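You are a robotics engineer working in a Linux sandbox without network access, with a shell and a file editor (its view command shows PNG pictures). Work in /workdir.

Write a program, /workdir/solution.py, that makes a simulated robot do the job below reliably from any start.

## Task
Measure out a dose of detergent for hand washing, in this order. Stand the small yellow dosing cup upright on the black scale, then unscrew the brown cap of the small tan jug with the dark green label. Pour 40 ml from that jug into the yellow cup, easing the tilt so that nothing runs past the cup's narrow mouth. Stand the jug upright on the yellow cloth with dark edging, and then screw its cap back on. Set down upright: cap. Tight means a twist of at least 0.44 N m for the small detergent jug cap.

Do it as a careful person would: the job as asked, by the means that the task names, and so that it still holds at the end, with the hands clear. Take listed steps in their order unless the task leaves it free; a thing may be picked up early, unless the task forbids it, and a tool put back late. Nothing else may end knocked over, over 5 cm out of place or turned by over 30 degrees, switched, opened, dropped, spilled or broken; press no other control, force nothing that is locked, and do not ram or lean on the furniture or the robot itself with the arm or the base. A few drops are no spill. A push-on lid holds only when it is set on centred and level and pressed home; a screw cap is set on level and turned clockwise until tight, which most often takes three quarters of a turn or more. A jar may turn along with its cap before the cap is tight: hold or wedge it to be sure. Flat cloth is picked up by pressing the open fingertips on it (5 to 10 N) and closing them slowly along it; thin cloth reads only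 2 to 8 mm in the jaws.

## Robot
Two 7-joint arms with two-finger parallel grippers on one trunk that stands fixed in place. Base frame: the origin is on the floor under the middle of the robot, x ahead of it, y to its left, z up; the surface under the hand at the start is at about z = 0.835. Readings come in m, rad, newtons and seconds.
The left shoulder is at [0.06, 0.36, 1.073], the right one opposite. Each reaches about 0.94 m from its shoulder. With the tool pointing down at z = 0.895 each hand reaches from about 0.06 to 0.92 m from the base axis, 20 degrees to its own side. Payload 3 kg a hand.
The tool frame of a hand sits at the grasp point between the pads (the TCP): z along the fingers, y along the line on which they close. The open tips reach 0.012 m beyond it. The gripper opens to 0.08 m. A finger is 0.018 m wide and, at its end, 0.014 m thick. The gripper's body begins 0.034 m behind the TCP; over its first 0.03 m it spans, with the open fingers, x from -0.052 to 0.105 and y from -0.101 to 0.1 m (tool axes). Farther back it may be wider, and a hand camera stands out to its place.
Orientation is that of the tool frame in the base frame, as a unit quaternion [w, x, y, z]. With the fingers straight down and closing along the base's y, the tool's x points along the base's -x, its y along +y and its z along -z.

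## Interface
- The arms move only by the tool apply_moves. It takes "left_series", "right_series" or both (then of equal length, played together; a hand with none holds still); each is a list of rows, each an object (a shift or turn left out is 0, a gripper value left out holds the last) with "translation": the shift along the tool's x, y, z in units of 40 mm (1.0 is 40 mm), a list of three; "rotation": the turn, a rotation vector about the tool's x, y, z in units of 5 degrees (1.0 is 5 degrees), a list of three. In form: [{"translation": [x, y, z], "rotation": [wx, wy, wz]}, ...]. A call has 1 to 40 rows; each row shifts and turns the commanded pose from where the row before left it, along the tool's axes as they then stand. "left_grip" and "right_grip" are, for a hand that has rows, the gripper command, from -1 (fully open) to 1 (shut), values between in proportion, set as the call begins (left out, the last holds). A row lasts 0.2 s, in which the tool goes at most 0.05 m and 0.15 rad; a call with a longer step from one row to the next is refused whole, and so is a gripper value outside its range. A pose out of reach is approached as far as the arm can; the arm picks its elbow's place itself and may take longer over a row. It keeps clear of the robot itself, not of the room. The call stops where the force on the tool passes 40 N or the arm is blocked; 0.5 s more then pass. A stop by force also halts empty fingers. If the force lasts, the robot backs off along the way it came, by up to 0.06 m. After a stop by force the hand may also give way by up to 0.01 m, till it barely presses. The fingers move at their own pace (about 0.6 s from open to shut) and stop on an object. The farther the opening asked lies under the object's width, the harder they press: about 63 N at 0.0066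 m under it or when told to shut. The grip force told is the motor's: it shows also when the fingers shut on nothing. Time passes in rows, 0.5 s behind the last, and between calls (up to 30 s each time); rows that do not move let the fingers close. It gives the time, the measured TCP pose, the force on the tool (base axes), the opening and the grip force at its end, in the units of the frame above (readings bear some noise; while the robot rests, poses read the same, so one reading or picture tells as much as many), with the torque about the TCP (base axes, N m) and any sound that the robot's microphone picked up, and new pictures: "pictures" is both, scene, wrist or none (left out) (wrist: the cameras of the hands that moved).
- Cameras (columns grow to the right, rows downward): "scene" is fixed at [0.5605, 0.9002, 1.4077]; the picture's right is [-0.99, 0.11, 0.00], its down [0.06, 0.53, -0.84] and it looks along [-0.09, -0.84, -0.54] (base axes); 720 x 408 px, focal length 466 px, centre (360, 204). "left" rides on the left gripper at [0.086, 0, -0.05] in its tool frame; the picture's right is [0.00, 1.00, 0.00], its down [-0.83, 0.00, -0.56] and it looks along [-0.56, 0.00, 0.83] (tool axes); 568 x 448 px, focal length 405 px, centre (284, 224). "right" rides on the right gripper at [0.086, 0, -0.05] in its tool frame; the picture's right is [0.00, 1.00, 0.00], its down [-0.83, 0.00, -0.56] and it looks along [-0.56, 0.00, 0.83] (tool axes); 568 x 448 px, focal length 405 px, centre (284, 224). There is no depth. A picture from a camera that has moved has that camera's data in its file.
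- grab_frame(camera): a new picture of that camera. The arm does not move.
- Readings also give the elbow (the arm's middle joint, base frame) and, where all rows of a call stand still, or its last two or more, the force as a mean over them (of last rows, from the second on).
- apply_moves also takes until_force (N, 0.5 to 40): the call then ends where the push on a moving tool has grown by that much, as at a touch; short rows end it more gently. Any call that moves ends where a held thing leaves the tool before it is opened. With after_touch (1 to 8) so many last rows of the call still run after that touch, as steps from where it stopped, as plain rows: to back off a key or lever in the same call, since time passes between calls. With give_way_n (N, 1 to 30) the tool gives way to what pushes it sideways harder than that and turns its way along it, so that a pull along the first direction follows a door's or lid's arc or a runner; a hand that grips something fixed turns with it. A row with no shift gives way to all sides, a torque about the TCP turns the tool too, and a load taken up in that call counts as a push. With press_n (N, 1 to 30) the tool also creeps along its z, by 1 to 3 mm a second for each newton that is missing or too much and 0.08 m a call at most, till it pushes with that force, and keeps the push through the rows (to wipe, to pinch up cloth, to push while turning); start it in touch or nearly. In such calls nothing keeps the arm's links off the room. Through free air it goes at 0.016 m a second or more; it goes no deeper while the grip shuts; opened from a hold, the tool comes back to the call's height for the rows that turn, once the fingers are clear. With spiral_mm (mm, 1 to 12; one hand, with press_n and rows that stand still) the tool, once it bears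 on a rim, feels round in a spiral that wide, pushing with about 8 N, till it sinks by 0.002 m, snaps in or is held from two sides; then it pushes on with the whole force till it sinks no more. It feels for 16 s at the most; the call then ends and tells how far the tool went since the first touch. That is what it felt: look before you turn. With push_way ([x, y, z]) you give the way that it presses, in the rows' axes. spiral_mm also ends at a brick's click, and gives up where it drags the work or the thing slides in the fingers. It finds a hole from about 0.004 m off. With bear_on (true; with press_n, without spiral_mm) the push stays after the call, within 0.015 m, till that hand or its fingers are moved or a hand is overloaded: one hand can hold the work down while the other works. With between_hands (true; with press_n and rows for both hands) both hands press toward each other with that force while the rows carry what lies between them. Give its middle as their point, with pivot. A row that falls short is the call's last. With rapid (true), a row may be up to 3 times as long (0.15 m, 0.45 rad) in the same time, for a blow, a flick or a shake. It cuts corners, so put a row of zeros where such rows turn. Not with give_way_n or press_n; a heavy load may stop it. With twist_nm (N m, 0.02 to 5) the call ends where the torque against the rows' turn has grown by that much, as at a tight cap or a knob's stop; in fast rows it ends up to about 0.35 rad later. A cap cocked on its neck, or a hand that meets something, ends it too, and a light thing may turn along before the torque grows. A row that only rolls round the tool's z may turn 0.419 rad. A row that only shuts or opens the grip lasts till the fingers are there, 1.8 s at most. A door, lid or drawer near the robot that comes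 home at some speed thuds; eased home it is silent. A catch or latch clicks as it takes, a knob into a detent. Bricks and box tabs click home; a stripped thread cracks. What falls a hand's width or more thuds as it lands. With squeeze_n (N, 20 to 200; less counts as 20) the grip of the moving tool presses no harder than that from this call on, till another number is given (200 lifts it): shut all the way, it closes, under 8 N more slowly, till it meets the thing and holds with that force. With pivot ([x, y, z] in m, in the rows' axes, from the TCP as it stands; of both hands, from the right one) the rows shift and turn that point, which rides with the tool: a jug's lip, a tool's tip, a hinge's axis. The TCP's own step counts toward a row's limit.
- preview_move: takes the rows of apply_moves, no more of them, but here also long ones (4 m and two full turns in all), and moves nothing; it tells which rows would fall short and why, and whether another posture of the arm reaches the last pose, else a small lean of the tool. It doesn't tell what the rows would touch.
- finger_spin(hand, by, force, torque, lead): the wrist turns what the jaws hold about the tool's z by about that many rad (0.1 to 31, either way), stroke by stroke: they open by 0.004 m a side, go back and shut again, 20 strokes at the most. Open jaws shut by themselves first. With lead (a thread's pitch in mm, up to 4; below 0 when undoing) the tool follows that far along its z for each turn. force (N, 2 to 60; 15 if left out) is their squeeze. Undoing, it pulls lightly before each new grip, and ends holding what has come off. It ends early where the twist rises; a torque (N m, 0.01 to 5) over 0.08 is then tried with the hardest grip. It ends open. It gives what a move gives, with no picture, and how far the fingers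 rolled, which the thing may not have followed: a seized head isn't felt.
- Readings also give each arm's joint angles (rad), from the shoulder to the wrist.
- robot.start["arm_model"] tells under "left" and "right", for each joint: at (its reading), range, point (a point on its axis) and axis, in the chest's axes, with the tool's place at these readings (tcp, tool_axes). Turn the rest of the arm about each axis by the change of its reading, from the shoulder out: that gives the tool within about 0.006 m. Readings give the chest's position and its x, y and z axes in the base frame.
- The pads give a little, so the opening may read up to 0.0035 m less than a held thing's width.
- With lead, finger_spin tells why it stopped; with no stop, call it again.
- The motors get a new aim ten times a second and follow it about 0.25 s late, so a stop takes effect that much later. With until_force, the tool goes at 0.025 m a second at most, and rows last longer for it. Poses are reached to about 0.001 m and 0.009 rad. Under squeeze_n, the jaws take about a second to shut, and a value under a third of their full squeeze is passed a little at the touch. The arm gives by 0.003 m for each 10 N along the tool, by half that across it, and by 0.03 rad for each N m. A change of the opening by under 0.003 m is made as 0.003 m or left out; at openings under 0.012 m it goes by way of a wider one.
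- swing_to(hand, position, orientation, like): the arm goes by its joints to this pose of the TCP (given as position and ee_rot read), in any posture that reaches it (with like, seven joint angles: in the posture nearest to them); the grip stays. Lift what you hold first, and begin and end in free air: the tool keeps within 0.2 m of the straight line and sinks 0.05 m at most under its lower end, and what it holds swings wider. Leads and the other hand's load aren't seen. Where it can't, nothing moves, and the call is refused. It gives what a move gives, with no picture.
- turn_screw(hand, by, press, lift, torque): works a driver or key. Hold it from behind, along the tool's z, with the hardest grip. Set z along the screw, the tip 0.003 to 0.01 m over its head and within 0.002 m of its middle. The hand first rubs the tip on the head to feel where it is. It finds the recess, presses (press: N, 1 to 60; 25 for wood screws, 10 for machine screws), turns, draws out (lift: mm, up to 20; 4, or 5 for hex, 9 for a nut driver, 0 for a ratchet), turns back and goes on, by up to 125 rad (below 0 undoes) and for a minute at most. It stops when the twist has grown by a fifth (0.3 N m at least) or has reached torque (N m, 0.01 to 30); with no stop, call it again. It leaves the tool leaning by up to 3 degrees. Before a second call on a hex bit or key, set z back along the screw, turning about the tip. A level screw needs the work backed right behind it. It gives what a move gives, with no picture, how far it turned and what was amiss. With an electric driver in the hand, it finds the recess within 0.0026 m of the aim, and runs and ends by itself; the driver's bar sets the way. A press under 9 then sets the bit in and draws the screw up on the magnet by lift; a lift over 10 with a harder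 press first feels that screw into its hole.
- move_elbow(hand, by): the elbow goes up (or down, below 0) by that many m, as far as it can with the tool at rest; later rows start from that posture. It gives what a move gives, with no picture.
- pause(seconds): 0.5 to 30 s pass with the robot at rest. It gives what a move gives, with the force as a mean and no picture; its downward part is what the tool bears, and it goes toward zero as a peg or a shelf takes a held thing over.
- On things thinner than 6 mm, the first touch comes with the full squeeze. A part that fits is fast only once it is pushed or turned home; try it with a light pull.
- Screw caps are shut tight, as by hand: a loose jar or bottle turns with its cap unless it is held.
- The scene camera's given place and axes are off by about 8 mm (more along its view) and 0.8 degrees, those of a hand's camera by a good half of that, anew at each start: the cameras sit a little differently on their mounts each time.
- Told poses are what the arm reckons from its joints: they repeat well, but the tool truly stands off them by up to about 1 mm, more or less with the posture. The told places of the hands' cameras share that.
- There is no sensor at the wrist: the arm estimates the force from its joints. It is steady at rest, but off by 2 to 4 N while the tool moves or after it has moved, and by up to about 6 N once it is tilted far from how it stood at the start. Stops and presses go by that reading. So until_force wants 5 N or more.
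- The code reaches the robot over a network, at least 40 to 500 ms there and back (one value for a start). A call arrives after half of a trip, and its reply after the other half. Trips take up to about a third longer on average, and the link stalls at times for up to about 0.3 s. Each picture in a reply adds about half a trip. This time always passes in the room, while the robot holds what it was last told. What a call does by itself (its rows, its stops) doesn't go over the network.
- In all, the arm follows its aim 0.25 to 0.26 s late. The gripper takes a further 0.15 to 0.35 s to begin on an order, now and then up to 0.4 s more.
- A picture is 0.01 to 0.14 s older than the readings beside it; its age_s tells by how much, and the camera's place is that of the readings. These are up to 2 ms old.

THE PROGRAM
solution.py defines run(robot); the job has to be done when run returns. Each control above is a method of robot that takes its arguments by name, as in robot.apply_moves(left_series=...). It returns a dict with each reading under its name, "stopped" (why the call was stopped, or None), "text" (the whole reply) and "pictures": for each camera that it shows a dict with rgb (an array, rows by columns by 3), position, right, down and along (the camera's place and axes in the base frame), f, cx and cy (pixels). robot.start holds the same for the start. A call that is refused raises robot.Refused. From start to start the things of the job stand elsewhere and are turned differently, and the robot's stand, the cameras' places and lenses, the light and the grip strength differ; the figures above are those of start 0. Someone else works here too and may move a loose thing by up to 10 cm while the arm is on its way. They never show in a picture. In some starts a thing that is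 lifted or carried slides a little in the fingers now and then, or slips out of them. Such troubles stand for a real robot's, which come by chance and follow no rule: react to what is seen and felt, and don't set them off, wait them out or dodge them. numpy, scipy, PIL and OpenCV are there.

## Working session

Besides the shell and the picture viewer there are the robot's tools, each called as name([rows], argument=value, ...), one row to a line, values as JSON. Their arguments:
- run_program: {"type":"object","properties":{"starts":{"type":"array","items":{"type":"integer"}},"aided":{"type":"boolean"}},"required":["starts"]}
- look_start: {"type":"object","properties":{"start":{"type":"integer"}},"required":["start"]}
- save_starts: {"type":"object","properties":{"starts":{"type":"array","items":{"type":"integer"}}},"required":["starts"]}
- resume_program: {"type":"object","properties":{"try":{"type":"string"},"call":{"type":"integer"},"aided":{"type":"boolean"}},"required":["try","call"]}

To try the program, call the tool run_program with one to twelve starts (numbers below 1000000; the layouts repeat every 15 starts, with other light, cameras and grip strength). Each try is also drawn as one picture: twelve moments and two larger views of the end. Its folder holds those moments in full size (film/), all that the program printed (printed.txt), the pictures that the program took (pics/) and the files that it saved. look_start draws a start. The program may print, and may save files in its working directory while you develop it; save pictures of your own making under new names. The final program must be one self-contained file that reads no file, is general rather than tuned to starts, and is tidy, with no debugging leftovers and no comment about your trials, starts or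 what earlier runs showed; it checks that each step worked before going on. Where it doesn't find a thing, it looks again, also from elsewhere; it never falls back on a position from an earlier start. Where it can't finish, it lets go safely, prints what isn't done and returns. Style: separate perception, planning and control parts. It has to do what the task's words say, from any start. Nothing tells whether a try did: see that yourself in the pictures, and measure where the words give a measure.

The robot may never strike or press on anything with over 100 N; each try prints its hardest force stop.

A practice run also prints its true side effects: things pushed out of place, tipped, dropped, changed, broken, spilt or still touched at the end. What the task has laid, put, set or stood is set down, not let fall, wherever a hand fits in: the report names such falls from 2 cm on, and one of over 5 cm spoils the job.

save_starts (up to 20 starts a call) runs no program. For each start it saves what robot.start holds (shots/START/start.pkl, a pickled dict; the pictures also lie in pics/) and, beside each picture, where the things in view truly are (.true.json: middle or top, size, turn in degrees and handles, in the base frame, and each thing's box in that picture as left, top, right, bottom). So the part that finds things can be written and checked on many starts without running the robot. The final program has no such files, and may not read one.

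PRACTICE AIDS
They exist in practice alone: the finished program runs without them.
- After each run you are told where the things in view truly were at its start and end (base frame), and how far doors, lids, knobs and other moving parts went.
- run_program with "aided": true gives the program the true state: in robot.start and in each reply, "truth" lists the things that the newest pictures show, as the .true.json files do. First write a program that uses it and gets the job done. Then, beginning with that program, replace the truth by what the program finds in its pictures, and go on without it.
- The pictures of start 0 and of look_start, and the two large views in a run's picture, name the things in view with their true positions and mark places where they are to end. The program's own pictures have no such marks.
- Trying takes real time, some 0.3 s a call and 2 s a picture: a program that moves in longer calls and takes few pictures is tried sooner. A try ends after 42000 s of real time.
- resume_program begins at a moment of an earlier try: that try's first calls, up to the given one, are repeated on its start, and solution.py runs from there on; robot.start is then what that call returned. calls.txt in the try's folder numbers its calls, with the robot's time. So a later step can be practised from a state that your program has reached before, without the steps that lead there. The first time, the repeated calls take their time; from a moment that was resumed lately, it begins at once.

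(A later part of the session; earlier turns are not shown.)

run_program(starts=[48,55], aided=true)

```text
start 48: the program ran to its end; ended at 525 s after 284 calls; force stops 0; side effects: none; picture: runs/039_start48/film.png
truly, at the start (base frame, m): dosing cap middle [0.641, 0.257, 0.864], turned -129.0 degrees; powder scale pan top [0.598, 0.45, 0.853], turned -90.0 degrees; small detergent jug middle [0.54, 0.142, 0.923], turned 10.0 degrees; microfibre cloth middle [0.601, 0.03, 0.844], its own corners [[0.549, -0.021, 0.838], [0.715, 0.006, 0.841], [0.655, 0.101, 0.839], [0.491, 0.08, 0.838]], 45% lying open; small detergent jug cap middle [0.522, 0.139, 1.019], turned 9.0 degrees; spray can cap middle [0.572, -0.142, 0.968], turned 70.0 degrees; face mist nozzle middle [0.572, -0.142, 0.964], slid to -0.0 (shut 0.0, open 0.004); powder scale tare button middle [0.494, 0.395, 0.854], slid to -0.0 (shut 0.0, open 0.002); powder scale middle [0.58, 0.45, 0.844], turned -90.0 degrees; detergent jug cap middle [0.527, -0.312, 1.076], turned -97.0 degrees; spray can middle [0.572, -0.142, 0.895], turned 70.0 degrees; wax tin middle [0.77, 0.41, 0.848], turned -90.0 degrees; penlight battery middle [0.768, 0.587, 0.842], turned 9.0 degrees; penlight battery middle [0.76, 0.62, 0.842], turned 4.0 degrees; wax tin middle [0.782, 0.345, 0.848], turned -90.0 degrees; penlight battery middle [0.768, 0.653, 0.842], turned -1.0 degrees
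truly, at the end (base frame, m): dosing cap middle [0.597, 0.451, 0.882], turned -125.0 degrees; small detergent jug middle [0.595, 0.014, 0.935], turned -67.0 degrees; microfibre cloth middle [0.602, 0.03, 0.843], its own corners [[0.549, -0.021, 0.838], [0.716, 0.008, 0.841], [0.656, 0.099, 0.839], [0.491, 0.079, 0.838]], 45% lying open; detergent jug cap middle [0.527, -0.312, 1.076], turned -97.0 degrees; big detergent jug middle [0.523, -0.341, 0.952], turned -97.0 degrees; spray can cap middle [0.572, -0.142, 0.968], turned 70.0 degrees; face mist nozzle middle [0.572, -0.142, 0.964], slid to -0.0 (shut 0.0, open 0.004); powder scale tare button middle [0.494, 0.395, 0.854], slid to -0.0 (shut 0.0, open 0.002); powder scale middle [0.58, 0.45, 0.844], turned -90.0 degrees; spray can middle [0.572, -0.142, 0.895], turned 70.0 degrees
truly, parts that move: face mist nozzle slides from 0 (shut) to 4 (open) mm: -0 at the start, -0 to -0 on the way, -0 at the end; powder scale tare button slides from 0 (shut) to 2 (open) mm: -0 at the start, -0 to -0 on the way, -0 at the end; spray bottle trigger turns from 0 (shut) to 20 (open) degrees: -0 at the start, -0 to -0 on the way, -0 at the end; wax warmer dial turns from 0 (shut) to 120 (open) degrees: 0 at the start, 0 to 0 on the way, 0 at the end; make-up drawer slides from 0 (shut) to 608 (open) mm: 0 at the start, 0 to 0 on the way, 0 at the end; hand wash bottle pump slides from 0 (shut) to 13 (open) mm: -0 at the start, -0 to -0 on the way, -0 at the end
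h -11.4 jug [0.585 0.039] 2 cap tilt 13 [ 6. -1. -3.]
  off: confirm CAP_LOOK v 40 [-1.4, -2.8, -1.1] 0.0 lean 2.7 12 ['_jc', 'look']
hook 0 -3 FAIL calls 3 depth -1.8 jug [0.586 0.038] 2 cap tilt 12 [ 6. -1. -3.]
  off: confirm CAP_LOOK v 41 [-1.1, -2.1, -0.7] 0.0 lean 2.4 12 ['_jc', 'look']
hook 3 3 FAIL calls 3 depth -1.2 jug [0.586 0.038] 2 cap tilt 12 [ 6. -1. -2.]
  off: confirm CAP_LOOK v 42 [-0.9, -2.1, -0.9] 0.0 lean 1.9 12 ['_jc', 'look']
hook -3 -3 OK calls 2 depth -12.3 jug [0.586 0.037] 1 cap tilt 12 [ 5. -0. -3.]
  off: confirm CAP_LOOK v 43 [-1.1, -1.1, -1.2] 0.0 lean 1.1 12 ['_jc', 'look']
hook -3 3 OK calls 2 depth -11.7 jug [0.586 0.037] 1 cap tilt 12 [ 6. -1. -3.]
  off: confirm CAP_LOOK v 44 [-1.3, -2.9, -1.0] 0.0 lean 2.1 12 ['_jc', 'look']
hook 3 -3 FAIL calls 3 depth -1.5 jug [0.586 0.037] 2 cap tilt 12 [ 5. -1. -3.]
  off: confirm CAP_LOOK v 45 [-0.7, -2.3, -1.0] 0.0 lean 2.5 12 ['_jc', 'look']
side 3 0 FAIL calls 3 depth -1.4 jug [0.586 0.036] 1 cap tilt 12 [ 6. -0. -3.]
  off: confirm CAP_LOOK v 46 [-1.4, -2.4, -1.0] 0.0 lean 2.1 12 ['_jc', 'look']
side -3 3 FAIL calls 3 depth -2.4 jug [0.585 0.036] 1 cap tilt 12 [ 6. -1. -3.]
  off: confirm CAP_LOOK v 47 [-1.3, -2.3, -1.3] 0.0 lean 1.6 12 ['_jc', 'look']
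-3,0:(-4.1,0.8,-4) -2,0:(-2.0,0.3,-3) -1,0:(-1.4,0.2,-4) 0,0:(-0.1,0.0,-3) 1,0:(0.4,0.4,-3) 2,0:(1.7,0.2,-3) 3,0:(2.2,0.7,-3) 0,-3:(-0.3,-2.3,-3) 0,-2:(0.2,-1.4,-3) 0,-1:(-0.9,0.2,-4) 0,1:(-0.5,1.6,-4) 0,2:(0.3,2.4,-3) 0,3:(-0.7,4.2,-4)
  off: confirm CAP_LOOK v 48 [-1.3, -1.9, -0.8] 0.0 lean 1.8 12 ['_jc', 'look']
hook 0 4.5 OK calls 2 depth -11.6 jug [0.587 0.035] 1 cap tilt 12 [ 5. -1. -3.]
  off: confirm CAP_LOOK v 49 [-0.7, -1.5, -1.2] 0.0 lean 0.9 11 ['_jc', 'look']
hook 0 -4.5 OK calls 2 depth -11.5 jug [0.587 0.034] 1 cap tilt 11 [ 5. -0. -3.]
  off: confirm CAP_LOOK v 50 [-0.8, -2.6, -1.1] 0.0 lean 1.3 12 ['_jc', 'look']
hook 6 0 FAIL calls 3 depth -1.1 jug [0.587 0.034] 1 cap tilt 12 [ 6. -0. -2.]
  off: confirm CAP_LOOK v 51 [-1.6, -2.3, -0.6] 0.0 lean 1.3 11 ['_jc', 'look']
hook -6 0 OK calls 2 depth -6.7 jug [0.587 0.032] 1 cap tilt 11 [ 6. -1. -2.]
  off: confirm CAP_LOOK v 52 [-0.8, -0.9, -1.4] 0.0 lean 0.9 11 ['line_up', 'look']
  off: confirm OPEN_JUG_LOOK v 52 [-3.6, 1.4, 2.4] -5.8 lean 0.5 1 ['_trials', 'line_up']
  off: confirm CAP_LOOK v 52 [-0.6, -4.7, -3.1] 0.0 lean 0.6 11 ['_trials', 'line_up']
The job is done.
steps [(20, 26), (48, 76), (78, 160), (86, 181), (86, 181), (103, 218), (278, 511), (278, 511)]

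start 55: the program ran to its end; ended at 593 s after 315 calls; force stops 0; side effects: none; picture: runs/039_start55/film.png
truly, at the start (base frame, m): dosing cap middle [0.596, 0.342, 0.864], turned -125.0 degrees; powder scale pan top [0.548, 0.5, 0.853], turned -90.0 degrees; small detergent jug middle [0.457, 0.241, 0.923], turned -83.0 degrees; microfibre cloth middle [0.551, 0.08, 0.844], its own corners [[0.499, 0.029, 0.838], [0.665, 0.056, 0.841], [0.605, 0.151, 0.839], [0.441, 0.13, 0.838]], 45% lying open; spray can cap middle [0.522, -0.092, 0.968], turned 70.0 degrees; face mist nozzle middle [0.522, -0.092, 0.964], slid to -0.0 (shut 0.0, open 0.004); small detergent jug cap middle [0.455, 0.259, 1.019], turned -83.0 degrees; spray can middle [0.522, -0.092, 0.895], turned 70.0 degrees; powder scale tare button middle [0.444, 0.445, 0.854], slid to -0.0 (shut 0.0, open 0.002); spray bottle trigger middle [0.833, 0.185, 1.06], turned to -0.0 degrees (shut 0.0, open 20.0); powder scale middle [0.53, 0.5, 0.844], turned -90.0 degrees; spray bottle middle [0.82, 0.22, 0.97], turned 110.0 degrees; sponge middle [0.69, 0.3, 0.851]; soap bar middle [0.8, 0.125, 0.848], turned -10.0 degrees
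truly, at the end (base frame, m): dosing cap middle [0.547, 0.5, 0.882], turned -124.0 degrees; powder scale pan top [0.548, 0.5, 0.853], turned -90.0 degrees; small detergent jug middle [0.542, 0.05, 0.935], turned -64.0 degrees; microfibre cloth middle [0.551, 0.08, 0.843], its own corners [[0.498, 0.028, 0.838], [0.664, 0.059, 0.841], [0.606, 0.147, 0.839], [0.438, 0.126, 0.838]], 46% lying open; detergent jug cap middle [0.477, -0.262, 1.076], turned -97.0 degrees; big detergent jug middle [0.473, -0.291, 0.952], turned -97.0 degrees; powder scale tare button middle [0.444, 0.445, 0.854], slid to -0.0 (shut 0.0, open 0.002); spray can cap middle [0.522, -0.092, 0.968], turned 70.0 degrees; powder scale middle [0.53, 0.5, 0.844], turned -90.0 degrees; face mist nozzle middle [0.522, -0.092, 0.964], slid to -0.0 (shut 0.0, open 0.004); hand wash bottle pump middle [0.79, 0.535, 0.996], slid to -0.0 (shut 0.0, open 0.013); spray can middle [0.522, -0.092, 0.895], turned 70.0 degrees
truly, parts that move: face mist nozzle slides from 0 (shut) to 4 (open) mm: -0 at the start, -0 to -0 on the way, -0 at the end; powder scale tare button slides from 0 (shut) to 2 (open) mm: -0 at the start, -0 to -0 on the way, -0 at the end; spray bottle trigger turns from 0 (shut) to 20 (open) degrees: -0 at the start, -0 to -0 on the way, -0 at the end; hand wash bottle pump slides from 0 (shut) to 13 (open) mm: -0 at the start, -0 to -0 on the way, -0 at the end; wax warmer dial turns from 0 (shut) to 120 (open) degrees: 0 at the start, 0 to 0 on the way, 0 at the end; make-up drawer slides from 0 (shut) to 608 (open) mm: 0 at the start, 0 to 0 on the way, 0 at the end
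  none: confirm CAP_LOOK v 26 ['jug_onto_cloth', 'look_at_neck'] ([0.604, 0.191, 0.856], 0)
own error (tool axes) [-1.5 -0.9  0. ] cap est-true [-0.8 -0.1  0.5] az -120
own 0 0 OK calls 8 depth -9.0 jug [0.533 0.082] 1 cap tilt 1 [-1. -0.  0.]
hook 0 0 OK calls 2 depth -9.5 jug [0.532 0.081] 1 cap tilt 3 [-1.  0. -0.]
hook 4 0 OK calls 2 depth -10.5 jug [0.532 0.08 ] 1 cap tilt 1 [-1.  1. -1.]
hook -4 0 OK calls 2 depth -10.6 jug [0.531 0.08 ] 1 cap tilt 1 [-0.  1. -1.]
hook 0 3 OK calls 2 depth -10.5 jug [0.531 0.08 ] 1 cap tilt 4 [-1.  1. -2.]
hook 0 -3 OK calls 2 depth -10.8 jug [0.531 0.077] 1 cap tilt 1 [-1.  0. -2.]
hook 3 3 OK calls 2 depth -10.2 jug [0.529 0.078] 1 cap tilt 3 [-2. -0. -1.]
hook -3 -3 FAIL calls 3 depth -1.4 jug [0.53  0.077] 1 cap tilt 0 [ 0.  0. -1.]
hook -3 3 FAIL calls 3 depth -1.6 jug [0.528 0.077] 1 cap tilt 0 [-1.  0. -1.]
hook 3 -3 FAIL calls 3 depth -1.5 jug [0.528 0.077] 1 cap tilt 0 [-1.  1. -1.]
side 3 0 FAIL calls 3 depth -2.3 jug [0.529 0.076] 1 cap tilt 1 [-0.  0. -2.]
side -3 3 FAIL calls 3 depth -2.1 jug [0.529 0.076] 1 cap tilt 1 [ 0.  1. -2.]
-3,0:(-3.1,0.5,-4) -2,0:(-1.7,0.5,-4) -1,0:(-1.2,0.3,-4) 0,0:(0.6,0.8,-4) 1,0:(1.4,-0.0,-4) 2,0:(2.3,1.1,-4) 3,0:(2.8,-0.4,-4) 0,-3:(0.3,-2.5,-4) 0,-2:(0.0,-1.5,-4) 0,-1:(0.3,0.4,-4) 0,1:(0.4,1.9,-4) 0,2:(0.2,2.1,-4) 0,3:(-0.1,3.3,-4)
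hook 0 4.5 FAIL calls 3 depth -2.4 jug [0.532 0.073] 1 cap tilt 0 [-0.  1. -3.]
hook 0 -4.5 FAIL calls 3 depth -2.6 jug [0.532 0.072] 1 cap tilt 0 [-0.  0. -3.]
hook 6 0 OK calls 2 depth -11.7 jug [0.532 0.072] 1 cap tilt 1 [ 0.  1. -2.]
hook -6 0 FAIL calls 3 depth -3.3 jug [0.533 0.069] 1 cap tilt 3 [ 0.  0. -3.]
  none: confirm OPEN_JUG_LOOK v 47 ['_trials', 'line_up'] ([0.541, 0.05, 0.935], 1)
Trouble: the jug isn't seen under the cap
  none: confirm CAP_LOOK v 52 ['cap_onto_jug', 'look_at_neck'] ([0.564, 0.252, 0.856], 0)
The job is done.
steps [(20, 27), (37, 62), (67, 141), (75, 163), (75, 163), (91, 199), (309, 579), (309, 579)]
```

```bash
cd /workdir; cat runs/039_start48/printed.txt | head -40; ls runs/039_start48 runs/039_start55; cat dev/lg.py; cat dev/v1.py; cat dev/t19.py
```

```text
  none: confirm CUP_LOOK v 10 ['close_in', 'recognise'] ([0.631, 0.321, 0.864], 0)
  none: confirm CAP_LOOK v 31 ['jug_onto_cloth', 'look_at_neck'] ([0.652, 0.14, 0.856], 0)
  off: confirm CAP_LOOK v 34 [-0.2, -6.1, -5.3] 0.0 lean 12.2 1 ['line_up', 'look']
  off: confirm CAP_LOOK v 34 [-0.2, -6.2, -5.3] 0.0 lean 12.2 1 ['set_cap_on_neck', 'line_up']
  off: confirm CAP_LOOK v 35 [-1.1, -5.0, -3.3] 0.0 lean 2.8 13 ['_jc', 'look']
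own error (tool axes) [-7.1  0.6  0. ] cap est-true [ 7.1 -0.7 -4. ] az -90
own 0 0 OK calls 2 depth -8.3 jug [0.584 0.039] 0 cap tilt 13 [ 7. -1. -4.]
  off: confirm CAP_LOOK v 36 [-0.6, -4.8, -2.6] 0.0 lean 4.0 13 ['_jc', 'look']
hook 0 0 OK calls 2 depth -11.4 jug [0.584 0.04 ] 2 cap tilt 13 [ 7. -0. -4.]
  off: confirm CAP_LOOK v 37 [-1.3, -3.7, -3.3] 0.0 lean 4.7 13 ['_jc', 'look']
hook 4 0 FAIL calls 3 depth -1.6 jug [0.585 0.04 ] 2 cap tilt 13 [ 4. -1. -3.]
  off: confirm CAP_LOOK v 38 [-1.6, -2.1, -0.8] 0.0 lean 2.2 12 ['_jc', 'look']
hook -4 0 OK calls 2 depth -12.3 jug [0.585 0.039] 2 cap tilt 12 [ 5. -1. -2.]
  off: confirm CAP_LOOK v 39 [-1.1, -2.4, -1.0] 0.0 lean 2.8 13 ['_jc', 'look']
hook 0 3 OK calls 2 depth -11.4 jug [0.585 0.039] 2 cap tilt 13 [ 6. -1. -3.]
  off: confirm CAP_LOOK v 40 [-1.4, -2.8, -1.1] 0.0 lean 2.7 12 ['_jc', 'look']
hook 0 -3 FAIL calls 3 depth -1.8 jug [0.586 0.038] 2 cap tilt 12 [ 6. -1. -3.]
  off: confirm CAP_LOOK v 41 [-1.1, -2.1, -0.7] 0.0 lean 2.4 12 ['_jc', 'look']
hook 3 3 FAIL calls 3 depth -1.2 jug [0.586 0.038] 2 cap tilt 12 [ 6. -1. -2.]
  off: confirm CAP_LOOK v 42 [-0.9, -2.1, -0.9] 0.0 lean 1.9 12 ['_jc', 'look']
hook -3 -3 OK calls 2 depth -12.3 jug [0.586 0.037] 1 cap tilt 12 [ 5. -0. -3.]
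  off: confirm CAP_LOOK v 43 [-1.1, -1.1, -1.2] 0.0 lean 1.1 12 ['_jc', 'look']
hook -3 3 OK calls 2 depth -11.7 jug [0.586 0.037] 1 cap tilt 12 [ 6. -1. -3.]
  off: confirm CAP_LOOK v 44 [-1.3, -2.9, -1.0] 0.0 lean 2.1 12 ['_jc', 'look']
hook 3 -3 FAIL calls 3 depth -1.5 jug [0.586 0.037] 2 cap tilt 12 [ 5. -1. -3.]
  off: confirm CAP_LOOK v 45 [-0.7, -2.3, -1.0] 0.0 lean 2.5 12 ['_jc', 'look']
side 3 0 FAIL calls 3 depth -1.4 jug [0.586 0.036] 1 cap tilt 12 [ 6. -0. -3.]
  off: confirm CAP_LOOK v 46 [-1.4, -2.4, -1.0] 0.0 lean 2.1 12 ['_jc', 'look']
side -3 3 FAIL calls 3 depth -2.4 jug [0.585 0.036] 1 cap tilt 12 [ 6. -1. -3.]
  off: confirm CAP_LOOK v 47 [-1.3, -2.3, -1.3] 0.0 lean 1.6 12 ['_jc', 'look']
-3,0:(-4.1,0.8,-4) -2,0:(-2.0,0.3,-3) -1,0:(-1.4,0.2,-4) 0,0:(-0.1,0.0,-3) 1,0:(0.4,0.4,-3) 2,0:(1.7,0.2,-3) 3,0:(2.2,0.7,-3) 0,-3:(-0.3,-2.3,-3) 0,-2:(0.2,-1.4,-3) 0,-1:(-0.9,0.2,-4) 0,1:(-0.5,1.6,-4) 0,2:(0.3,2.4,-3) 0,3:(-0.7,4.2,-4)
  off: confirm CAP_LOOK v 48 [-1.3, -1.9, -0.8] 0.0 lean 1.8 12 ['_jc', 'look']
hook 0 4.5 OK calls 2 depth -11.6 jug [0.587 0.035] 1 cap tilt 12 [ 5. -1. -3.]
  off: confirm CAP_LOOK v 49 [-0.7, -1.5, -1.2] 0.0 lean 0.9 11 ['_jc', 'look']
hook 0 -4.5 OK calls 2 depth -11.5 jug [0.587 0.034] 1 cap tilt 11 [ 5. -0. -3.]
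  off: confirm CAP_LOOK v 50 [-0.8, -2.6, -1.1] 0.0 lean 1.3 12 ['_jc', 'look']
hook 6 0 FAIL calls 3 depth -1.1 jug [0.587 0.034] 1 cap tilt 12 [ 6. -0. -2.]
  off: confirm CAP_LOOK v 51 [-1.6, -2.3, -0.6] 0.0 lean 1.3 11 ['_jc', 'look']
hook -6 0 OK calls 2 depth -6.7 jug [0.587 0.032] 1 cap tilt 11 [ 6. -1. -2.]
  off: confirm CAP_LOOK v 52 [-0.8, -0.9, -1.4] 0.0 lean 0.9 11 ['line_up', 'look']
runs/039_start48:
calls.txt
film
film.png
log.pkl
pics
printed.txt
solution.py

runs/039_start55:
calls.txt
film
film.png
log.pkl
pics
printed.txt
solution.py
# lg.py run_dir [from] [to] : calls of a try
import pickle,sys,numpy as np
L=pickle.load(open(f'/workdir/runs/{sys.argv[1]}/log.pkl','rb')); a=int(sys.argv[2]) if len(sys.argv)>2 else 0; b=int(sys.argv[3]) if len(sys.argv)>3 else 9999
for n,name,args,r in L['calls']:
    if not a<=n<=b: continue
    h='left' if 'left_series' in args or args.get('hand')=='left' or args.get('camera')=='left' else 'right'
    if name=='grab_frame': print(n,'pic',h,[i for i,v in enumerate(L['views']) if v['call']==n]); continue
    if name=='preview_move': print(n,name,{k:v for k,v in r.items() if 'short' in k}); continue
    print(n,name[:5],{k.replace('left_','L').replace('right_','R').replace('series',''):v for k,v in args.items()},'t',r.get('t'),r.get(h+'_position'),'F',r.get(h+'_contact_force'),'gap',r.get(h+'_finger_gap'),str(r.get('stopped') or '')[:70],r.get('heard',''))
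# v1.py RUN ids... : pictures with the events' fitted outlines
exec(open('/workdir/dev/ds.py').read())
L,view=load(sys.argv[1]); ims=[]
for i in map(int,sys.argv[2:]):
    v=view(i); items=[]
    for e in L['events']:
        if i in e[2] and e[4] is not None:
            if e[0]=='cloth': items.append(([np.c_[e[4][1][:,0],np.full(len(e[4][1]),CLOTH_Z)]],Pose(),(255,0,255)))
            else: items.append((sum(globals()[e[1]].values(),[]),Pose(*e[4]),(0,255,255)))
    im=draw(v,items,z=1,crop=False).copy(); cv2.putText(im,str(i),(5,20),0,0.7,(255,0,0),2); ims.append(im)
    print(i,v.side,L['views'][i]['step'][-3:],{k[-6:]:(t['centre'],t.get('tilt')) for k,t in v.truth.items() if 'jug' in k})
sheet(ims,W=1720)
# t19.py RUN... : seating details
exec(open('/workdir/dev/ds.py').read())
for r in sys.argv[1:]:
    L,view=load(r); print('==',r)
    first=min(i for i,v in enumerate(L['views']) if 'jug_onto_cloth' in v['step'] and 'look_at_neck' in v['step'])
    for i in range(first,len(L['views'])):
        v=L['views'][i]; T=v['truth']; j=T.get('small detergent jug'); c=T.get('small detergent jug cap')
        t=tool(v['readings'],v['side'])
        print(i,v['side'],v['step'][-2:],'tcp',t.p.round(4),np.round(tool_angles(t)),'jug',j and ((np.array(j['centre'])-0.018*heading(j['yaw']))[:2].round(4),j['yaw'],j['tilt']),'cap',c and (c['centre'],c['tilt']))
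        for e in L['events']:
            if e[0]=='confirm' and e[2][-1]==i and e[4] is not None:
                P=Pose(*e[4]); P0=Pose(*e[3][0])
                h=NECK_TOP if 'JUG' in e[1] else 0
                print('      ',e[1],e[5][-1],'from',P0([0,0,h]).round(4),'to',P([0,0,h]).round(4),'foot',P.p.round(4),'lean %.1f'%P.lean)
```

```bash
cd /workdir; cat dev/p1_things.py
```

```text
# ---------------------------------------------------------------------------- what is known of robot and things

COUNTER_Z = 0.835
CLOTH_Z = COUNTER_Z + 0.012
CAMERA_ON_TOOL = Pose([0.086, 0, -0.05], np.column_stack([[0, 1, 0], [-0.8269, 0, -0.5624], [-0.5624, 0, 0.8269]]))
PAD_MARKS = np.array([[-0.0051, 0.04, 0.0114], [0.0061, 0.05, 0.0111]])  # innermost and topmost point of a pad in the picture
FINGER = np.vstack([block([-0.01, -0.001, 0], [0.01, 0.018, 0.013], 1), block([-0.012, 0, -0.034], [0.012, 0.03, -0.012], 1)])
OPEN_FINGERS = np.vstack([block([-0.009, 0.04 * side, -0.034], [0.009, 0.058 * side, 0.012]) for side in (-1, 1)])
HAND = np.vstack([
    block([-0.032, -0.103, -0.105], [0.032, 0.103, -0.034]), block([-0.052, -0.022, -0.09], [0, 0.022, -0.034]),
    block([0.06, -0.02, -0.085], [0.11, 0.02, -0.034]), block([-0.05, -0.05, -0.26], [0.05, 0.05, -0.105], 0.02), OPEN_FINGERS,
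])


def drum(r_low, r_high, z_low, z_high):
    return np.vstack([ring(r_low, r_low, z_low), ring(r_high, r_high, z_high)])


def rod(start, end, radius):
    ball = radius * np.vstack([ring(np.cos(a), np.cos(a), np.sin(a), n=8) for a in (-1.2, -0.5, 0, 0.5, 1.2)])
    return np.vstack([ball + start, ball + end])


# A shape is a list of convex point sets; its origin lies in the middle of its foot.
CUP_RADIUS, CUP_HEIGHT = 0.0278, 0.057
CUP = [drum(0.024, CUP_RADIUS, 0, CUP_HEIGHT)]

CAP_HEIGHT = 0.042
CAP = [drum(0.0184, 0.0184, 0, 0.016), np.vstack([drum(0.0146, 0.0142, 0.016, 0.039), ring(0.012, 0.012, CAP_HEIGHT)])]

# The jug's z runs up through its neck and its x points to its handle.
NECK_RADIUS, NECK_TOP, CAP_SEAT = 0.0136, 0.176, 0.163
JUG = [
    np.vstack([ring(0.0365, 0.0265, 0, 4), ring(0.0395, 0.0306, 0.005, 4), ring(0.0395, 0.0306, 0.128, 4),
               ring(0.0364, 0.0271, 0.138, 3.3), ring(0.0289, 0.021, 0.15, 2.4), ring(0.0156, 0.0156, 0.16)]),
    drum(NECK_RADIUS, NECK_RADIUS, 0.155, NECK_TOP),
    np.vstack([ring(a, b, z, 3, 0.054) for a, b, z in ((0.0185, 0.0242, 0.001), (0.0205, 0.0262, 0.008), (0.0205, 0.0262, 0.048), (0.0155, 0.0212, 0.056))]),
    rod([0.068, 0, 0.05], [0.066, 0, 0.123], 0.007),
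    rod([0.066, 0, 0.123], [0.0556, 0, 0.137], 0.007),
    rod([0.0556, 0, 0.137], [0.034, 0, 0.137], 0.007),
]

# The scale's origin lies under the middle of its display, and its x points to its pan.
SCALE_MIDDLE, SCALE_HALF, SCALE_HEIGHT = 0.085, np.array([0.11, 0.085]), 0.018
PAN_AT = np.array([0.103, 0, SCALE_HEIGHT])
DISPLAY_HALF = np.array([0.01275, 0.03075])
DISPLAY = [block([*-DISPLAY_HALF, SCALE_HEIGHT], [*DISPLAY_HALF, SCALE_HEIGHT], 1)]
SCALE = [np.vstack([ring(*SCALE_HALF, z, 12, SCALE_MIDDLE, n=40) for z in (0.003, SCALE_HEIGHT)])]

# How a thing looks: its shapes by colour, the foremost first.
CUP_LOOK = {"cup": CUP}
CAP_LOOK = {"cap": CAP}
OPEN_JUG_LOOK = {"jug": JUG}
SHUT_JUG_LOOK = {"cap": [part + CAP_SEAT * UP for part in CAP], "jug": JUG}
SCALE_LOOK = {"display": DISPLAY, "black": SCALE}

# Colours as margins that must all be positive, from the roots of the white-balanced channels:
# r is red less green, y is green less blue and l is green.
COLOURS = {
    "cup": lambda r, y, l: [(r - 0.56) / 0.12, (y - 1.75) / 0.2],
    "cap": lambda r, y, l: [(r - 0.62) / 0.2, (r + np.clip(3.3 - 0.45 * l, 0.1, 0.8) - y) / 0.15, (y - r + 1.0) / 0.2, (2.1 - r) / 0.15],
    "jug": lambda r, y, l: [(r - 0.52) / 0.12, (1.9 - y) / 0.2, (y - 0.6) / 0.2, (y - r) / 0.15],
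    "label": lambda r, y, l: [(0.15 - r) / 0.1, (r + 0.8) / 0.1, (y - 0.5) / 0.15, (1.5 - y) / 0.15, (10 - l) / 0.7],
    "cloth": lambda r, y, l: [(0.42 - r) / 0.12, (r + 0.7) / 0.15, (y - 1.9) / 0.4],
    "display": lambda r, y, l: [(-0.2 - r) / 0.1, (r + 1.0) / 0.15, (0.9 - y) / 0.2, (l - 8) / 1.0],
    "black": lambda r, y, l: [(8.8 - l) / 1.0, (0.4 - np.abs(r)) / 0.1, (0.5 - np.abs(y)) / 0.15],
}

# A grip: how far above the thing's foot it is, what the jaws may read on it, and their squeeze in N.
Grip = namedtuple("Grip", "z narrowest widest squeeze")
CUP_GRIP = Grip(0.043, 0.046, 0.059, 20)
CAP_GRIP = Grip(0.032, 0.024, 0.045, 20)
SHUT_JUG_GRIP = Grip(CAP_SEAT + CAP_GRIP.z, 0.024, 0.04, 200)
OPEN_JUG_GRIP = Grip(0.174, 0.022, 0.04, 200)
FLANK_GRIP = Grip(0.103, 0.055, 0.066, 200)


class Thing:
    """A loose thing, and where it was last seen or felt. While a hand holds it, its pose rides with that hand."""

    def __init__(self, name, look, grip=None, side_lean=None):
        """A round thing is given the lean that it has when it lies on its side."""
        self.name, self.look, self.grip = name, look, grip
        self.is_round = side_lean is not None
        self.rests = [self.resting_at(lean) for lean in ((0, side_lean, 180) if self.is_round else (0,))]
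        self.holder, self.in_holder, self.located = None, None, False

    @property
    def shape(self):
        return sum(self.look.values(), [])

    def resting_at(self, lean):
        """The thing on the level z = 0; if it leans, with its middle over the origin."""
        R = turn([0, 1, 0], lean)
        points = np.vstack(self.shape) @ R.T
        return Pose([-points[:, 0].mean(), 0, -points[:, 2].min()], R) if lean else Pose()

    @property
    def pose(self):
        return self.holder.pose @ self.in_holder if self.holder else self.in_holder

    @pose.setter
    def pose(self, pose):
        self.in_holder = self.holder.pose.inv() @ pose if self.holder else pose

    def pass_to(self, holder):
        pose, self.holder = self.pose, holder
        self.pose = pose


class Cloth:
    """The folded cloth, by points that cover its yellow top face."""

    def __init__(self, points):
        self.points, self.p = points, points.mean(0)

    def distance(self, point):
        return np.linalg.norm(self.points[:, :2] - point[:2], axis=1).min()
```

```bash
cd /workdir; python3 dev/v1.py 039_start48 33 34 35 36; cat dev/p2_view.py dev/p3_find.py
```

```text
33 left ['cap_onto_jug', 'fetch', 'close_in'] {'nt jug': ([0.591, 0.021, 0.935], 0), 'ug cap': ([0.652, 0.14, 0.856], 0)}
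34 left ['cap_onto_jug', 'set_cap_on_neck', 'line_up'] {'nt jug': ([0.591, 0.021, 0.935], 0), 'ug cap': ([0.582, 0.04, 1.058], 1)}
35 left ['set_cap_on_neck', '_trials', '_jc'] {'nt jug': ([0.591, 0.021, 0.935], 0), 'ug cap': ([0.585, 0.046, 1.063], 13)}
36 left ['set_cap_on_neck', '_trials', '_jc'] {'nt jug': ([0.591, 0.022, 0.935], 2), 'ug cap': ([0.584, 0.047, 1.062], 13)}


# ============================================================================ perception


class Camera:
    """A hand's camera: how it truly sits on its mount, and what colour it gives to the counter."""

    def __init__(self):
        self.mount = Pose()
        self.white = np.ones(3)

    def calibrate(self, views):
        """Learn both from pictures of the same still scene that were taken with open jaws."""
        self.white = np.median([counter_colour(view.rgb) for view in views], axis=0)
        features = [sift_features(view) for view in views]
        pairs = [(views[i], views[j], *match_features(features[i], features[j])) for i, j in combinations(range(len(views)), 2)]
        weights = np.concatenate([pair[4] for pair in pairs])
        pads = pad_outline(views)
        spread = np.repeat([0.006, 0.008], 3)

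        def ray_gaps():
            gaps, depths = [], []
            for first, second, a, b, _ in pairs:
                A, B = first.pose, second.pose
                a, b = a @ A.R.T, b @ B.R.T
                normal = np.cross(a, b)
                size = np.maximum(np.linalg.norm(normal, axis=1), 1e-6)
                gaps.append(normal @ (B.p - A.p) / size)
                depths.append(np.sum(np.cross(B.p - A.p, b) * normal, axis=1) / size**2)
            return np.concatenate(gaps), np.concatenate(depths)

        def misfit(x, used, noise):
            self.mount = Pose(x[:3], exp_rot(x[3:]))
            into_camera = (CAMERA_ON_TOOL @ self.mount).inv()
            marks = [np.diag(views[0].pixels(into_camera(PAD_MARKS * [1, side, 1]))) - seen for side, seen in pads]
            return np.concatenate([(ray_gaps()[0] * weights)[used] / noise, x / spread, *np.repeat(marks, 4, axis=0) / 4])

        x, self.mount = np.zeros(6), Pose()
        for gate, noise in ((0.03, 0.004), (0.005, 0.0015), (0.0025, 0.001)):
            gaps, depths = ray_gaps()
            used = (np.abs(gaps) < gate) & (depths > 0.1) & (depths < 0.9)
            x = least_squares(misfit, x, loss="soft_l1", x_scale=spread, args=(used, noise)).x
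            self.mount = Pose(x[:3], exp_rot(x[3:]))


def counter_colour(rgb):
    """Colour of the bright but not burnt-out half of a picture, scaled to a mean of one."""
    pixels = rgb[:320:4, ::4].reshape(-1, 3).astype(float)
    pixels = pixels[pixels.max(1) < 250]
    colour = np.median(pixels[pixels.min(1) >= np.percentile(pixels.min(1), 55)], axis=0)
    return colour / colour.mean()


def sift_features(view):
    points, descriptors = cv2.SIFT_create(contrastThreshold=0.015, enable_precise_upscale=True).detectAndCompute(
        cv2.cvtColor(view.rgb, cv2.COLOR_RGB2GRAY), cv2.erode(view.uncovered().astype(np.uint8), np.ones((61, 61))))
    rays = view.rays_in_camera(np.array([point.pt for point in points]))
    return rays, np.sqrt(descriptors / descriptors.sum(1, keepdims=True)), np.array([point.size for point in points])


def match_features(a, b):
    """Rays to the features that two pictures share, and a weight that falls with the feature's size."""
    matches = [best for best, second in cv2.BFMatcher().knnMatch(a[1], b[1], k=2) if best.distance < 0.8 * second.distance]
    i, j = np.array([m.queryIdx for m in matches], int), np.array([m.trainIdx for m in matches], int)
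    return a[0][i], b[0][j], 5 / np.maximum(5, np.maximum(a[2][i], b[2][j]))


def pad_outline(views):
    """Innermost column and top row of each black finger pad: the patches that are dark in every picture."""
    brightest = np.max([view.rgb.max(2) / np.percentile(view.rgb.max(2), 85) for view in views], axis=0)
    dark = cv2.morphologyEx((brightest < 0.55).astype(np.uint8), cv2.MORPH_OPEN, np.ones((5, 5)))
    dark[:280] = 0
    _, labels, stats, middles = cv2.connectedComponentsWithStats(dark)
    found = []
    for side in (-1, 1):
        areas = stats[1:, cv2.CC_STAT_AREA] * (side * (middles[1:, 0] - dark.shape[1] / 2) > 0)
        if areas.size and areas.max() > 1500:
            rows, columns = np.nonzero(labels == 1 + areas.argmax())
            found.append((side, np.array([side * np.sort(side * columns)[15], np.sort(rows)[30]])))
    return found


class View:
    """One picture of a hand's camera."""

    def __init__(self, picture, camera, gap):
        self.rgb, self.f, self.camera = np.ascontiguousarray(picture["rgb"]), picture["f"], camera
        self.gap = gap
        self.covered = []  # outlines of things that are known to stand in front
        self.centre = np.array([picture["cx"], picture["cy"]]) - 0.5
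        axes = np.column_stack([picture["right"], picture["down"], picture["along"]])
        self.told = Pose(picture["position"], Rotation.from_matrix(axes).as_matrix())
        self.maps = {}

    @property
    def pose(self):
        return self.told @ self.camera.mount

    def pixels(self, in_camera):
        return self.centre + self.f * in_camera[..., :2] / np.maximum(in_camera[..., 2:], 0.005)

    def project(self, points):
        return self.pixels(self.pose.inv()(points))

    def shows(self, points, margin=4):
        pixels = self.project(points)
        return np.all((pixels > margin) & (pixels < np.array(self.rgb.shape[1::-1]) - margin), axis=-1)

    def rays_in_camera(self, pixels):
        rays = np.c_[(pixels - self.centre) / self.f, np.ones(len(pixels))]
        return rays / np.linalg.norm(rays, axis=1, keepdims=True)

    def sample(self, image, points):
        """The image's values at a grid of points in the room."""
        return cv2.remap(image, self.project(points).astype(np.float32), None, cv2.INTER_LINEAR)

    @cached_property
    def tones(self):
        """Red less green, green less blue, and green: of the roots of the white-balanced channels."""
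        rgb = cv2.GaussianBlur(self.rgb.astype(np.float32), (0, 0), 0.9)
        red, green, blue = cv2.split(np.sqrt(rgb / self.camera.white.astype(np.float32)))
        return cv2.merge([red - green, green - blue, green])

    def likeness(self, colour):
        """Map from -1 (another colour) to 1 (this colour); 0 where the picture can't tell."""
        if colour not in self.maps:
            like = np.clip(np.min(COLOURS[colour](*cv2.split(self.tones)), axis=0), -1, 1)
            like[(self.rgb[..., 0] > 252) & (self.tones[..., 1] > 0.6) & (colour != "cloth")] = 0
            like[self.rgb.min(2) > 240] = -1
            if colour == "jug":
                beside = cv2.dilate((like > 0.5).astype(np.uint8), np.ones((61, 61))) > 0
                like = np.where(beside, np.maximum(like, np.minimum(self.likeness("label"), 0.5)), like)
            contours, _ = cv2.findContours((like > 0).astype(np.uint8), cv2.RETR_EXTERNAL, cv2.CHAIN_APPROX_SIMPLE)
            enclosed = cv2.drawContours(np.zeros(like.shape, np.uint8), contours, -1, 1, cv2.FILLED) > 0
            like[enclosed] = np.maximum(like[enclosed], 0.2)
            self.maps[colour] = like
        return self.maps[colour] * self.uncovered()

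    def outlines(self, shape, pose):
        into_camera = self.pose.inv() @ pose
        return [cv2.convexHull(self.pixels(into_camera(part)).astype(np.float32))[:, 0] for part in shape]

    def cover(self, shape, pose):
        """Disregard what lies behind this shape."""
        self.covered += self.outlines([part.mean(0) + 1.12 * (part - part.mean(0)) for part in shape], pose)

    def uncovered(self):
        finger = FINGER + [0, self.gap / 2, 0]
        fingers = self.outlines([finger, finger * [1, -1, 1]], self.told @ CAMERA_ON_TOOL.inv())
        return paint(fingers + self.covered, self.rgb.shape[:2]) == 0


def paint(outlines, size):
    mask = np.zeros(size, np.uint8)
    for outline in outlines:
        cv2.fillConvexPoly(mask, np.round(outline * 16).astype(np.int32), 1, shift=4)
    return mask


# ---------------------------------------------------------------------------- finding things

# How far a pose may be off: shifts, and turns in rad. IN_JAWS is in the tool's axes, the others in the base's.
STANDS_ROUND = np.array([0.03, 0.03, 0, 0, 0, 0])
STANDS_TURNED = np.array([0.03, 0.03, 0, 0, 0, 0.4])
STANDS_LEANING = np.array([0.03, 0.03, 0.006, 0.08, 0.08, 0.4])
LIES_ANYHOW = np.array([0.03, 0.03, 0.012, 0.2, 0.2, 0.4])
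SITS_ON_NECK = np.array([0.006, 0.006, 0.008, 0.1, 0.1, 0])
IN_JAWS = np.array([0.006, 0.002, 0.006, 0.02, 0.1, 0.02])
LEAST_MERIT = 0.5
NEAR_REACH = 5  # pixels
EDGE_TRUST = 6.0  # a whole outline weighs as much as this many marks that are each good to a pixel


def outline_points(view, look, pose):
    """Points along a thing's visible outline, in its own frame, with their outward normals in the picture."""
    into_camera, covers = view.pose.inv() @ pose, []
    for colour, shape in look.items():
        covers.append(view.outlines(shape, pose))
        for index, part in enumerate(shape):
            pixels = view.pixels(into_camera(part))
            hull = cv2.convexHull(pixels.astype(np.float32), returnPoints=False)[:, 0]
            hull = np.r_[hull, hull[0]]
            sides = np.diff(pixels[hull], axis=0)
            lengths = np.maximum(np.linalg.norm(sides, axis=1), 1e-6)
            run = np.r_[0, np.cumsum(lengths)]
            marks = np.arange(0, run[-1], max(5, run[-1] / 150))
            points = np.column_stack([np.interp(marks, run, part[hull, k]) for k in range(3)])
            normals = (sides[:, ::-1] * [1, -1] / lengths[:, None])[np.searchsorted(run, marks, "right") - 1]
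            others = sum(covers[:-1], []) + covers[-1][:index] + covers[-1][index + 1:]
            hidden = (paint(others, view.rgb.shape[:2]) > 0) | ~view.uncovered()
            outside = view.pixels(into_camera(points)) + 2 * normals
            seen = cv2.remap((~hidden).astype(np.uint8), outside[None].astype(np.float32), None, cv2.INTER_NEAREST)[0] > 0
            if seen.any():
                yield colour, points[seen], normals[seen]


def steps_along(image, pixels, normals, reach, width):
    """At each whole offset along the normals, the image's mean just inside less its mean just outside."""
    offsets = np.arange(-reach - width, reach + width) + 0.5
    lines = cv2.remap(image, (pixels[:, None] + offsets[:, None] * normals[:, None]).astype(np.float32), None, cv2.INTER_LINEAR,
                      borderMode=cv2.BORDER_REPLICATE)
    total = np.cumsum(np.concatenate([0 * lines[:, :1], lines], axis=1), axis=1)
    return (2 * total[:, width:-width] - total[:, :-2 * width] - total[:, 2 * width:]) / width


def nearest_edges(view, colour, pixels, normals, reach):
    """Along each normal, how far off the thing's edge lies, and whether there is one.

    From afar the edge is where the colour ends. Near by it is the sharpest change of tone, since sheen pales the rims.
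    """
    fall = steps_along(view.likeness(colour), pixels, normals, reach, 4)
    if reach > NEAR_REACH:
        strength = fall / 1.15
    else:
        change = np.linalg.norm(steps_along(view.tones, pixels, normals, reach, 2) * [3, 3, 1], axis=2)
        strength = np.sqrt(change / 0.7) * np.clip(1 + 0.5 * fall, 0.3, 1.5)
    offsets = np.arange(-reach, reach + 1)
    best = np.argmax(strength * (1 - 0.2 * np.abs(offsets) / reach), axis=1)
    peak = strength[np.arange(len(best)), best]
    weights = np.maximum(strength - 0.8 * peak[:, None], 0) * (np.abs(offsets - offsets[best, None]) <= 2) + 1e-9
    return weights @ offsets / weights.sum(1), peak > 1


def coloured_share(views, look, pose):
    """Of what the pictures show within the thing's outline, the share that has the thing's colours."""
    good = total = 0
    for view in views:
        free = view.uncovered()
        for colour, shape in look.items():
            inside = free & (paint(view.outlines(shape, pose), free.shape) > 0)
            good, total, free = good + np.sum(view.likeness(colour)[inside] >= 0), total + inside.sum(), free & ~inside
    return good / max(total, 300)


def fit(views, look, pose, spread, pivot=None):
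    """Move a thing till its outline lies on its edges in the pictures. Gives the pose and its merit, from 0 to 1."""
    free, pivot = spread > 0, pivot or Pose(pose.p)

    def moved(x):
        change = np.zeros(6)
        change[free] = x * spread[free]
        return pivot @ Pose(change[:3], exp_rot(change[3:])) @ pivot.inv() @ pose

    def misses(x):
        now = moved(x)
        return np.concatenate([np.sum(view.project(now(points)) * normals, axis=1) - goals for view, points, normals, goals in edges])

    x = np.zeros(free.sum())
    for reach in (22, 12, 8, 5, 4):
        edges, count = [], 0
        for view in views:
            for colour, points, normals in outline_points(view, look, moved(x)):
                pixels = view.project(moved(x)(points))
                offsets, sharp = nearest_edges(view, colour, pixels, normals, reach)
                edges.append((view, points[sharp], normals[sharp], (np.sum(pixels * normals, axis=1) + offsets)[sharp]))
                count += len(points)
        if sum(len(edge[1]) for edge in edges) < 12:
            return pose, 0.0
        for _ in range(5):
            miss = misses(x)
            slopes = np.column_stack([(misses(x + 1e-3 * unit) - miss) / 1e-3 for unit in np.eye(len(x))])
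            weighted = slopes.T * EDGE_TRUST / len(miss) / (1 + (miss / (0.45 * reach))**2)
            x = x - np.linalg.solve(weighted @ slopes + np.eye(len(x)), weighted @ miss + x)
    return moved(x), np.sum(np.abs(misses(x)) < 2.5) / max(count, 30) * coloured_share(views, look, moved(x))


def confirm(views, look, pose, spread, pivot=None):
    """The pose of a thing made exact, or None if it isn't about there."""
    seen, merit = fit(views, look, pose, spread, pivot)
    return seen if merit >= LEAST_MERIT and seen.gap(pose)[0] < 0.02 else None


def has_slid(seen, expected):
    """Whether a thing in the jaws is farther off than the hand's own camera may err."""
    distance, angle = seen.gap(expected)
    return distance > 0.006 or angle > 5


def level_spread(thing, pose):
    """How a thing can be moved over a level without a change in how it rests."""
    return STANDS_ROUND if thing.is_round and abs(pose.R[2, 2]) > 0.95 else STANDS_TURNED


def probe_score(views, look, rest, places, yaws, within=1.0):
    """For each place and yaw, how well points inside the thing fall on its colours."""
    score = np.zeros((len(places), len(yaws)))
    for colour, shape in look.items():
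        probes = rest(np.vstack([part.mean(0) + share * (part - part.mean(0))[::step] for part in shape
                                 for share, step in ((0.85, 1 + len(part) // 12), (0.45, 1 + len(part) // 7))]))
        probes = probes[np.hypot(probes[:, 0], probes[:, 1]) < within]
        for view in views if len(probes) else []:
            likeness = view.likeness(colour)
            for k, yaw in enumerate(yaws):
                score[:, k] += view.sample(likeness, places[:, None] + probes @ turn(UP, yaw).T).mean(1)
    return score


def likely_poses(views, thing, rest, level, around, radius):
    """The few poses within a square about a place in which a thing that rests so would best match the colours."""
    steps = np.arange(-radius, radius + 1e-6, 0.006)
    places = np.array([[around[0] + a, around[1] + b, level] for a in steps for b in steps])
    score = probe_score(views, thing.look, rest, places, [0], within=0.024)[:, 0]
    yaws = np.arange(0, 360, 10) if level_spread(thing, rest) is STANDS_TURNED else np.zeros(1)
    found = []
    while len(found) < 6 and score.max() > 0:
        distance = np.linalg.norm(places - places[score.argmax()], axis=1)
        near = places[distance < 0.02]
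        turned = probe_score(views, thing.look, rest, near, yaws)
        for _ in yaws[:2]:
            i, k = np.unravel_index(turned.argmax(), turned.shape)
            found.append((turned[i, k], standing(near[i], level, yaws[k]) @ rest))
            turned[:, np.abs(wrap(yaws - yaws[k])) < 45] = -np.inf
        score[distance < 0.03] = 0
    found.sort(key=lambda item: -item[0])
    return [pose for value, pose in found[:3] if value > 0.5 * found[0][0]]


def find(views, thing, around, radius):
    """Pose of a thing within a square about a place, or None. What the hands take may also lie on the scale, or lean."""
    levels = [COUNTER_Z, COUNTER_Z + SCALE_HEIGHT] if thing.grip else [COUNTER_Z]
    fits = [fit(views, thing.look, pose, level_spread(thing, pose)) for rest, level in product(thing.rests, levels)
            for pose in likely_poses(views, thing, rest, level, around, radius)]
    fits.sort(key=lambda result: -result[1])
    if thing.grip:
        leaning = [fit(views, thing.look, pose, LIES_ANYHOW) for pose, _ in fits[:3]]
        fits += [(pose, 0.9 * merit) for pose, merit in leaning]
    pose, merit = max(fits, key=lambda result: result[1], default=(None, 0))
    return pose if merit >= LEAST_MERIT else None


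def find_cloth(views, around, radius):
    """The yellow cloth with dark edging within a square about a place, or None."""
    step = 0.003
    steps = np.arange(-radius, radius, step)
    grid = np.stack(np.meshgrid(around[0] + steps, around[1] + steps, [CLOTH_Z], indexing="ij"), -1)[:, :, 0]
    yellow, black = (np.max([view.sample(view.likeness(colour), grid) for view in views], axis=0) > 0.3 for colour in ("cloth", "black"))
    count, labels = cv2.connectedComponents(cv2.morphologyEx(yellow.astype(np.uint8), cv2.MORPH_OPEN, np.ones((7, 7))))
    for face in sorted((labels == k for k in range(1, count)), key=np.sum, reverse=True):
        edging = ~yellow & (cv2.dilate(face.astype(np.uint8), np.ones((5, 5))) > 0)
        if face.sum() * step**2 > 0.005 and black[edging].mean() > 0.35:
            return Cloth(grid[face])
    return None
```

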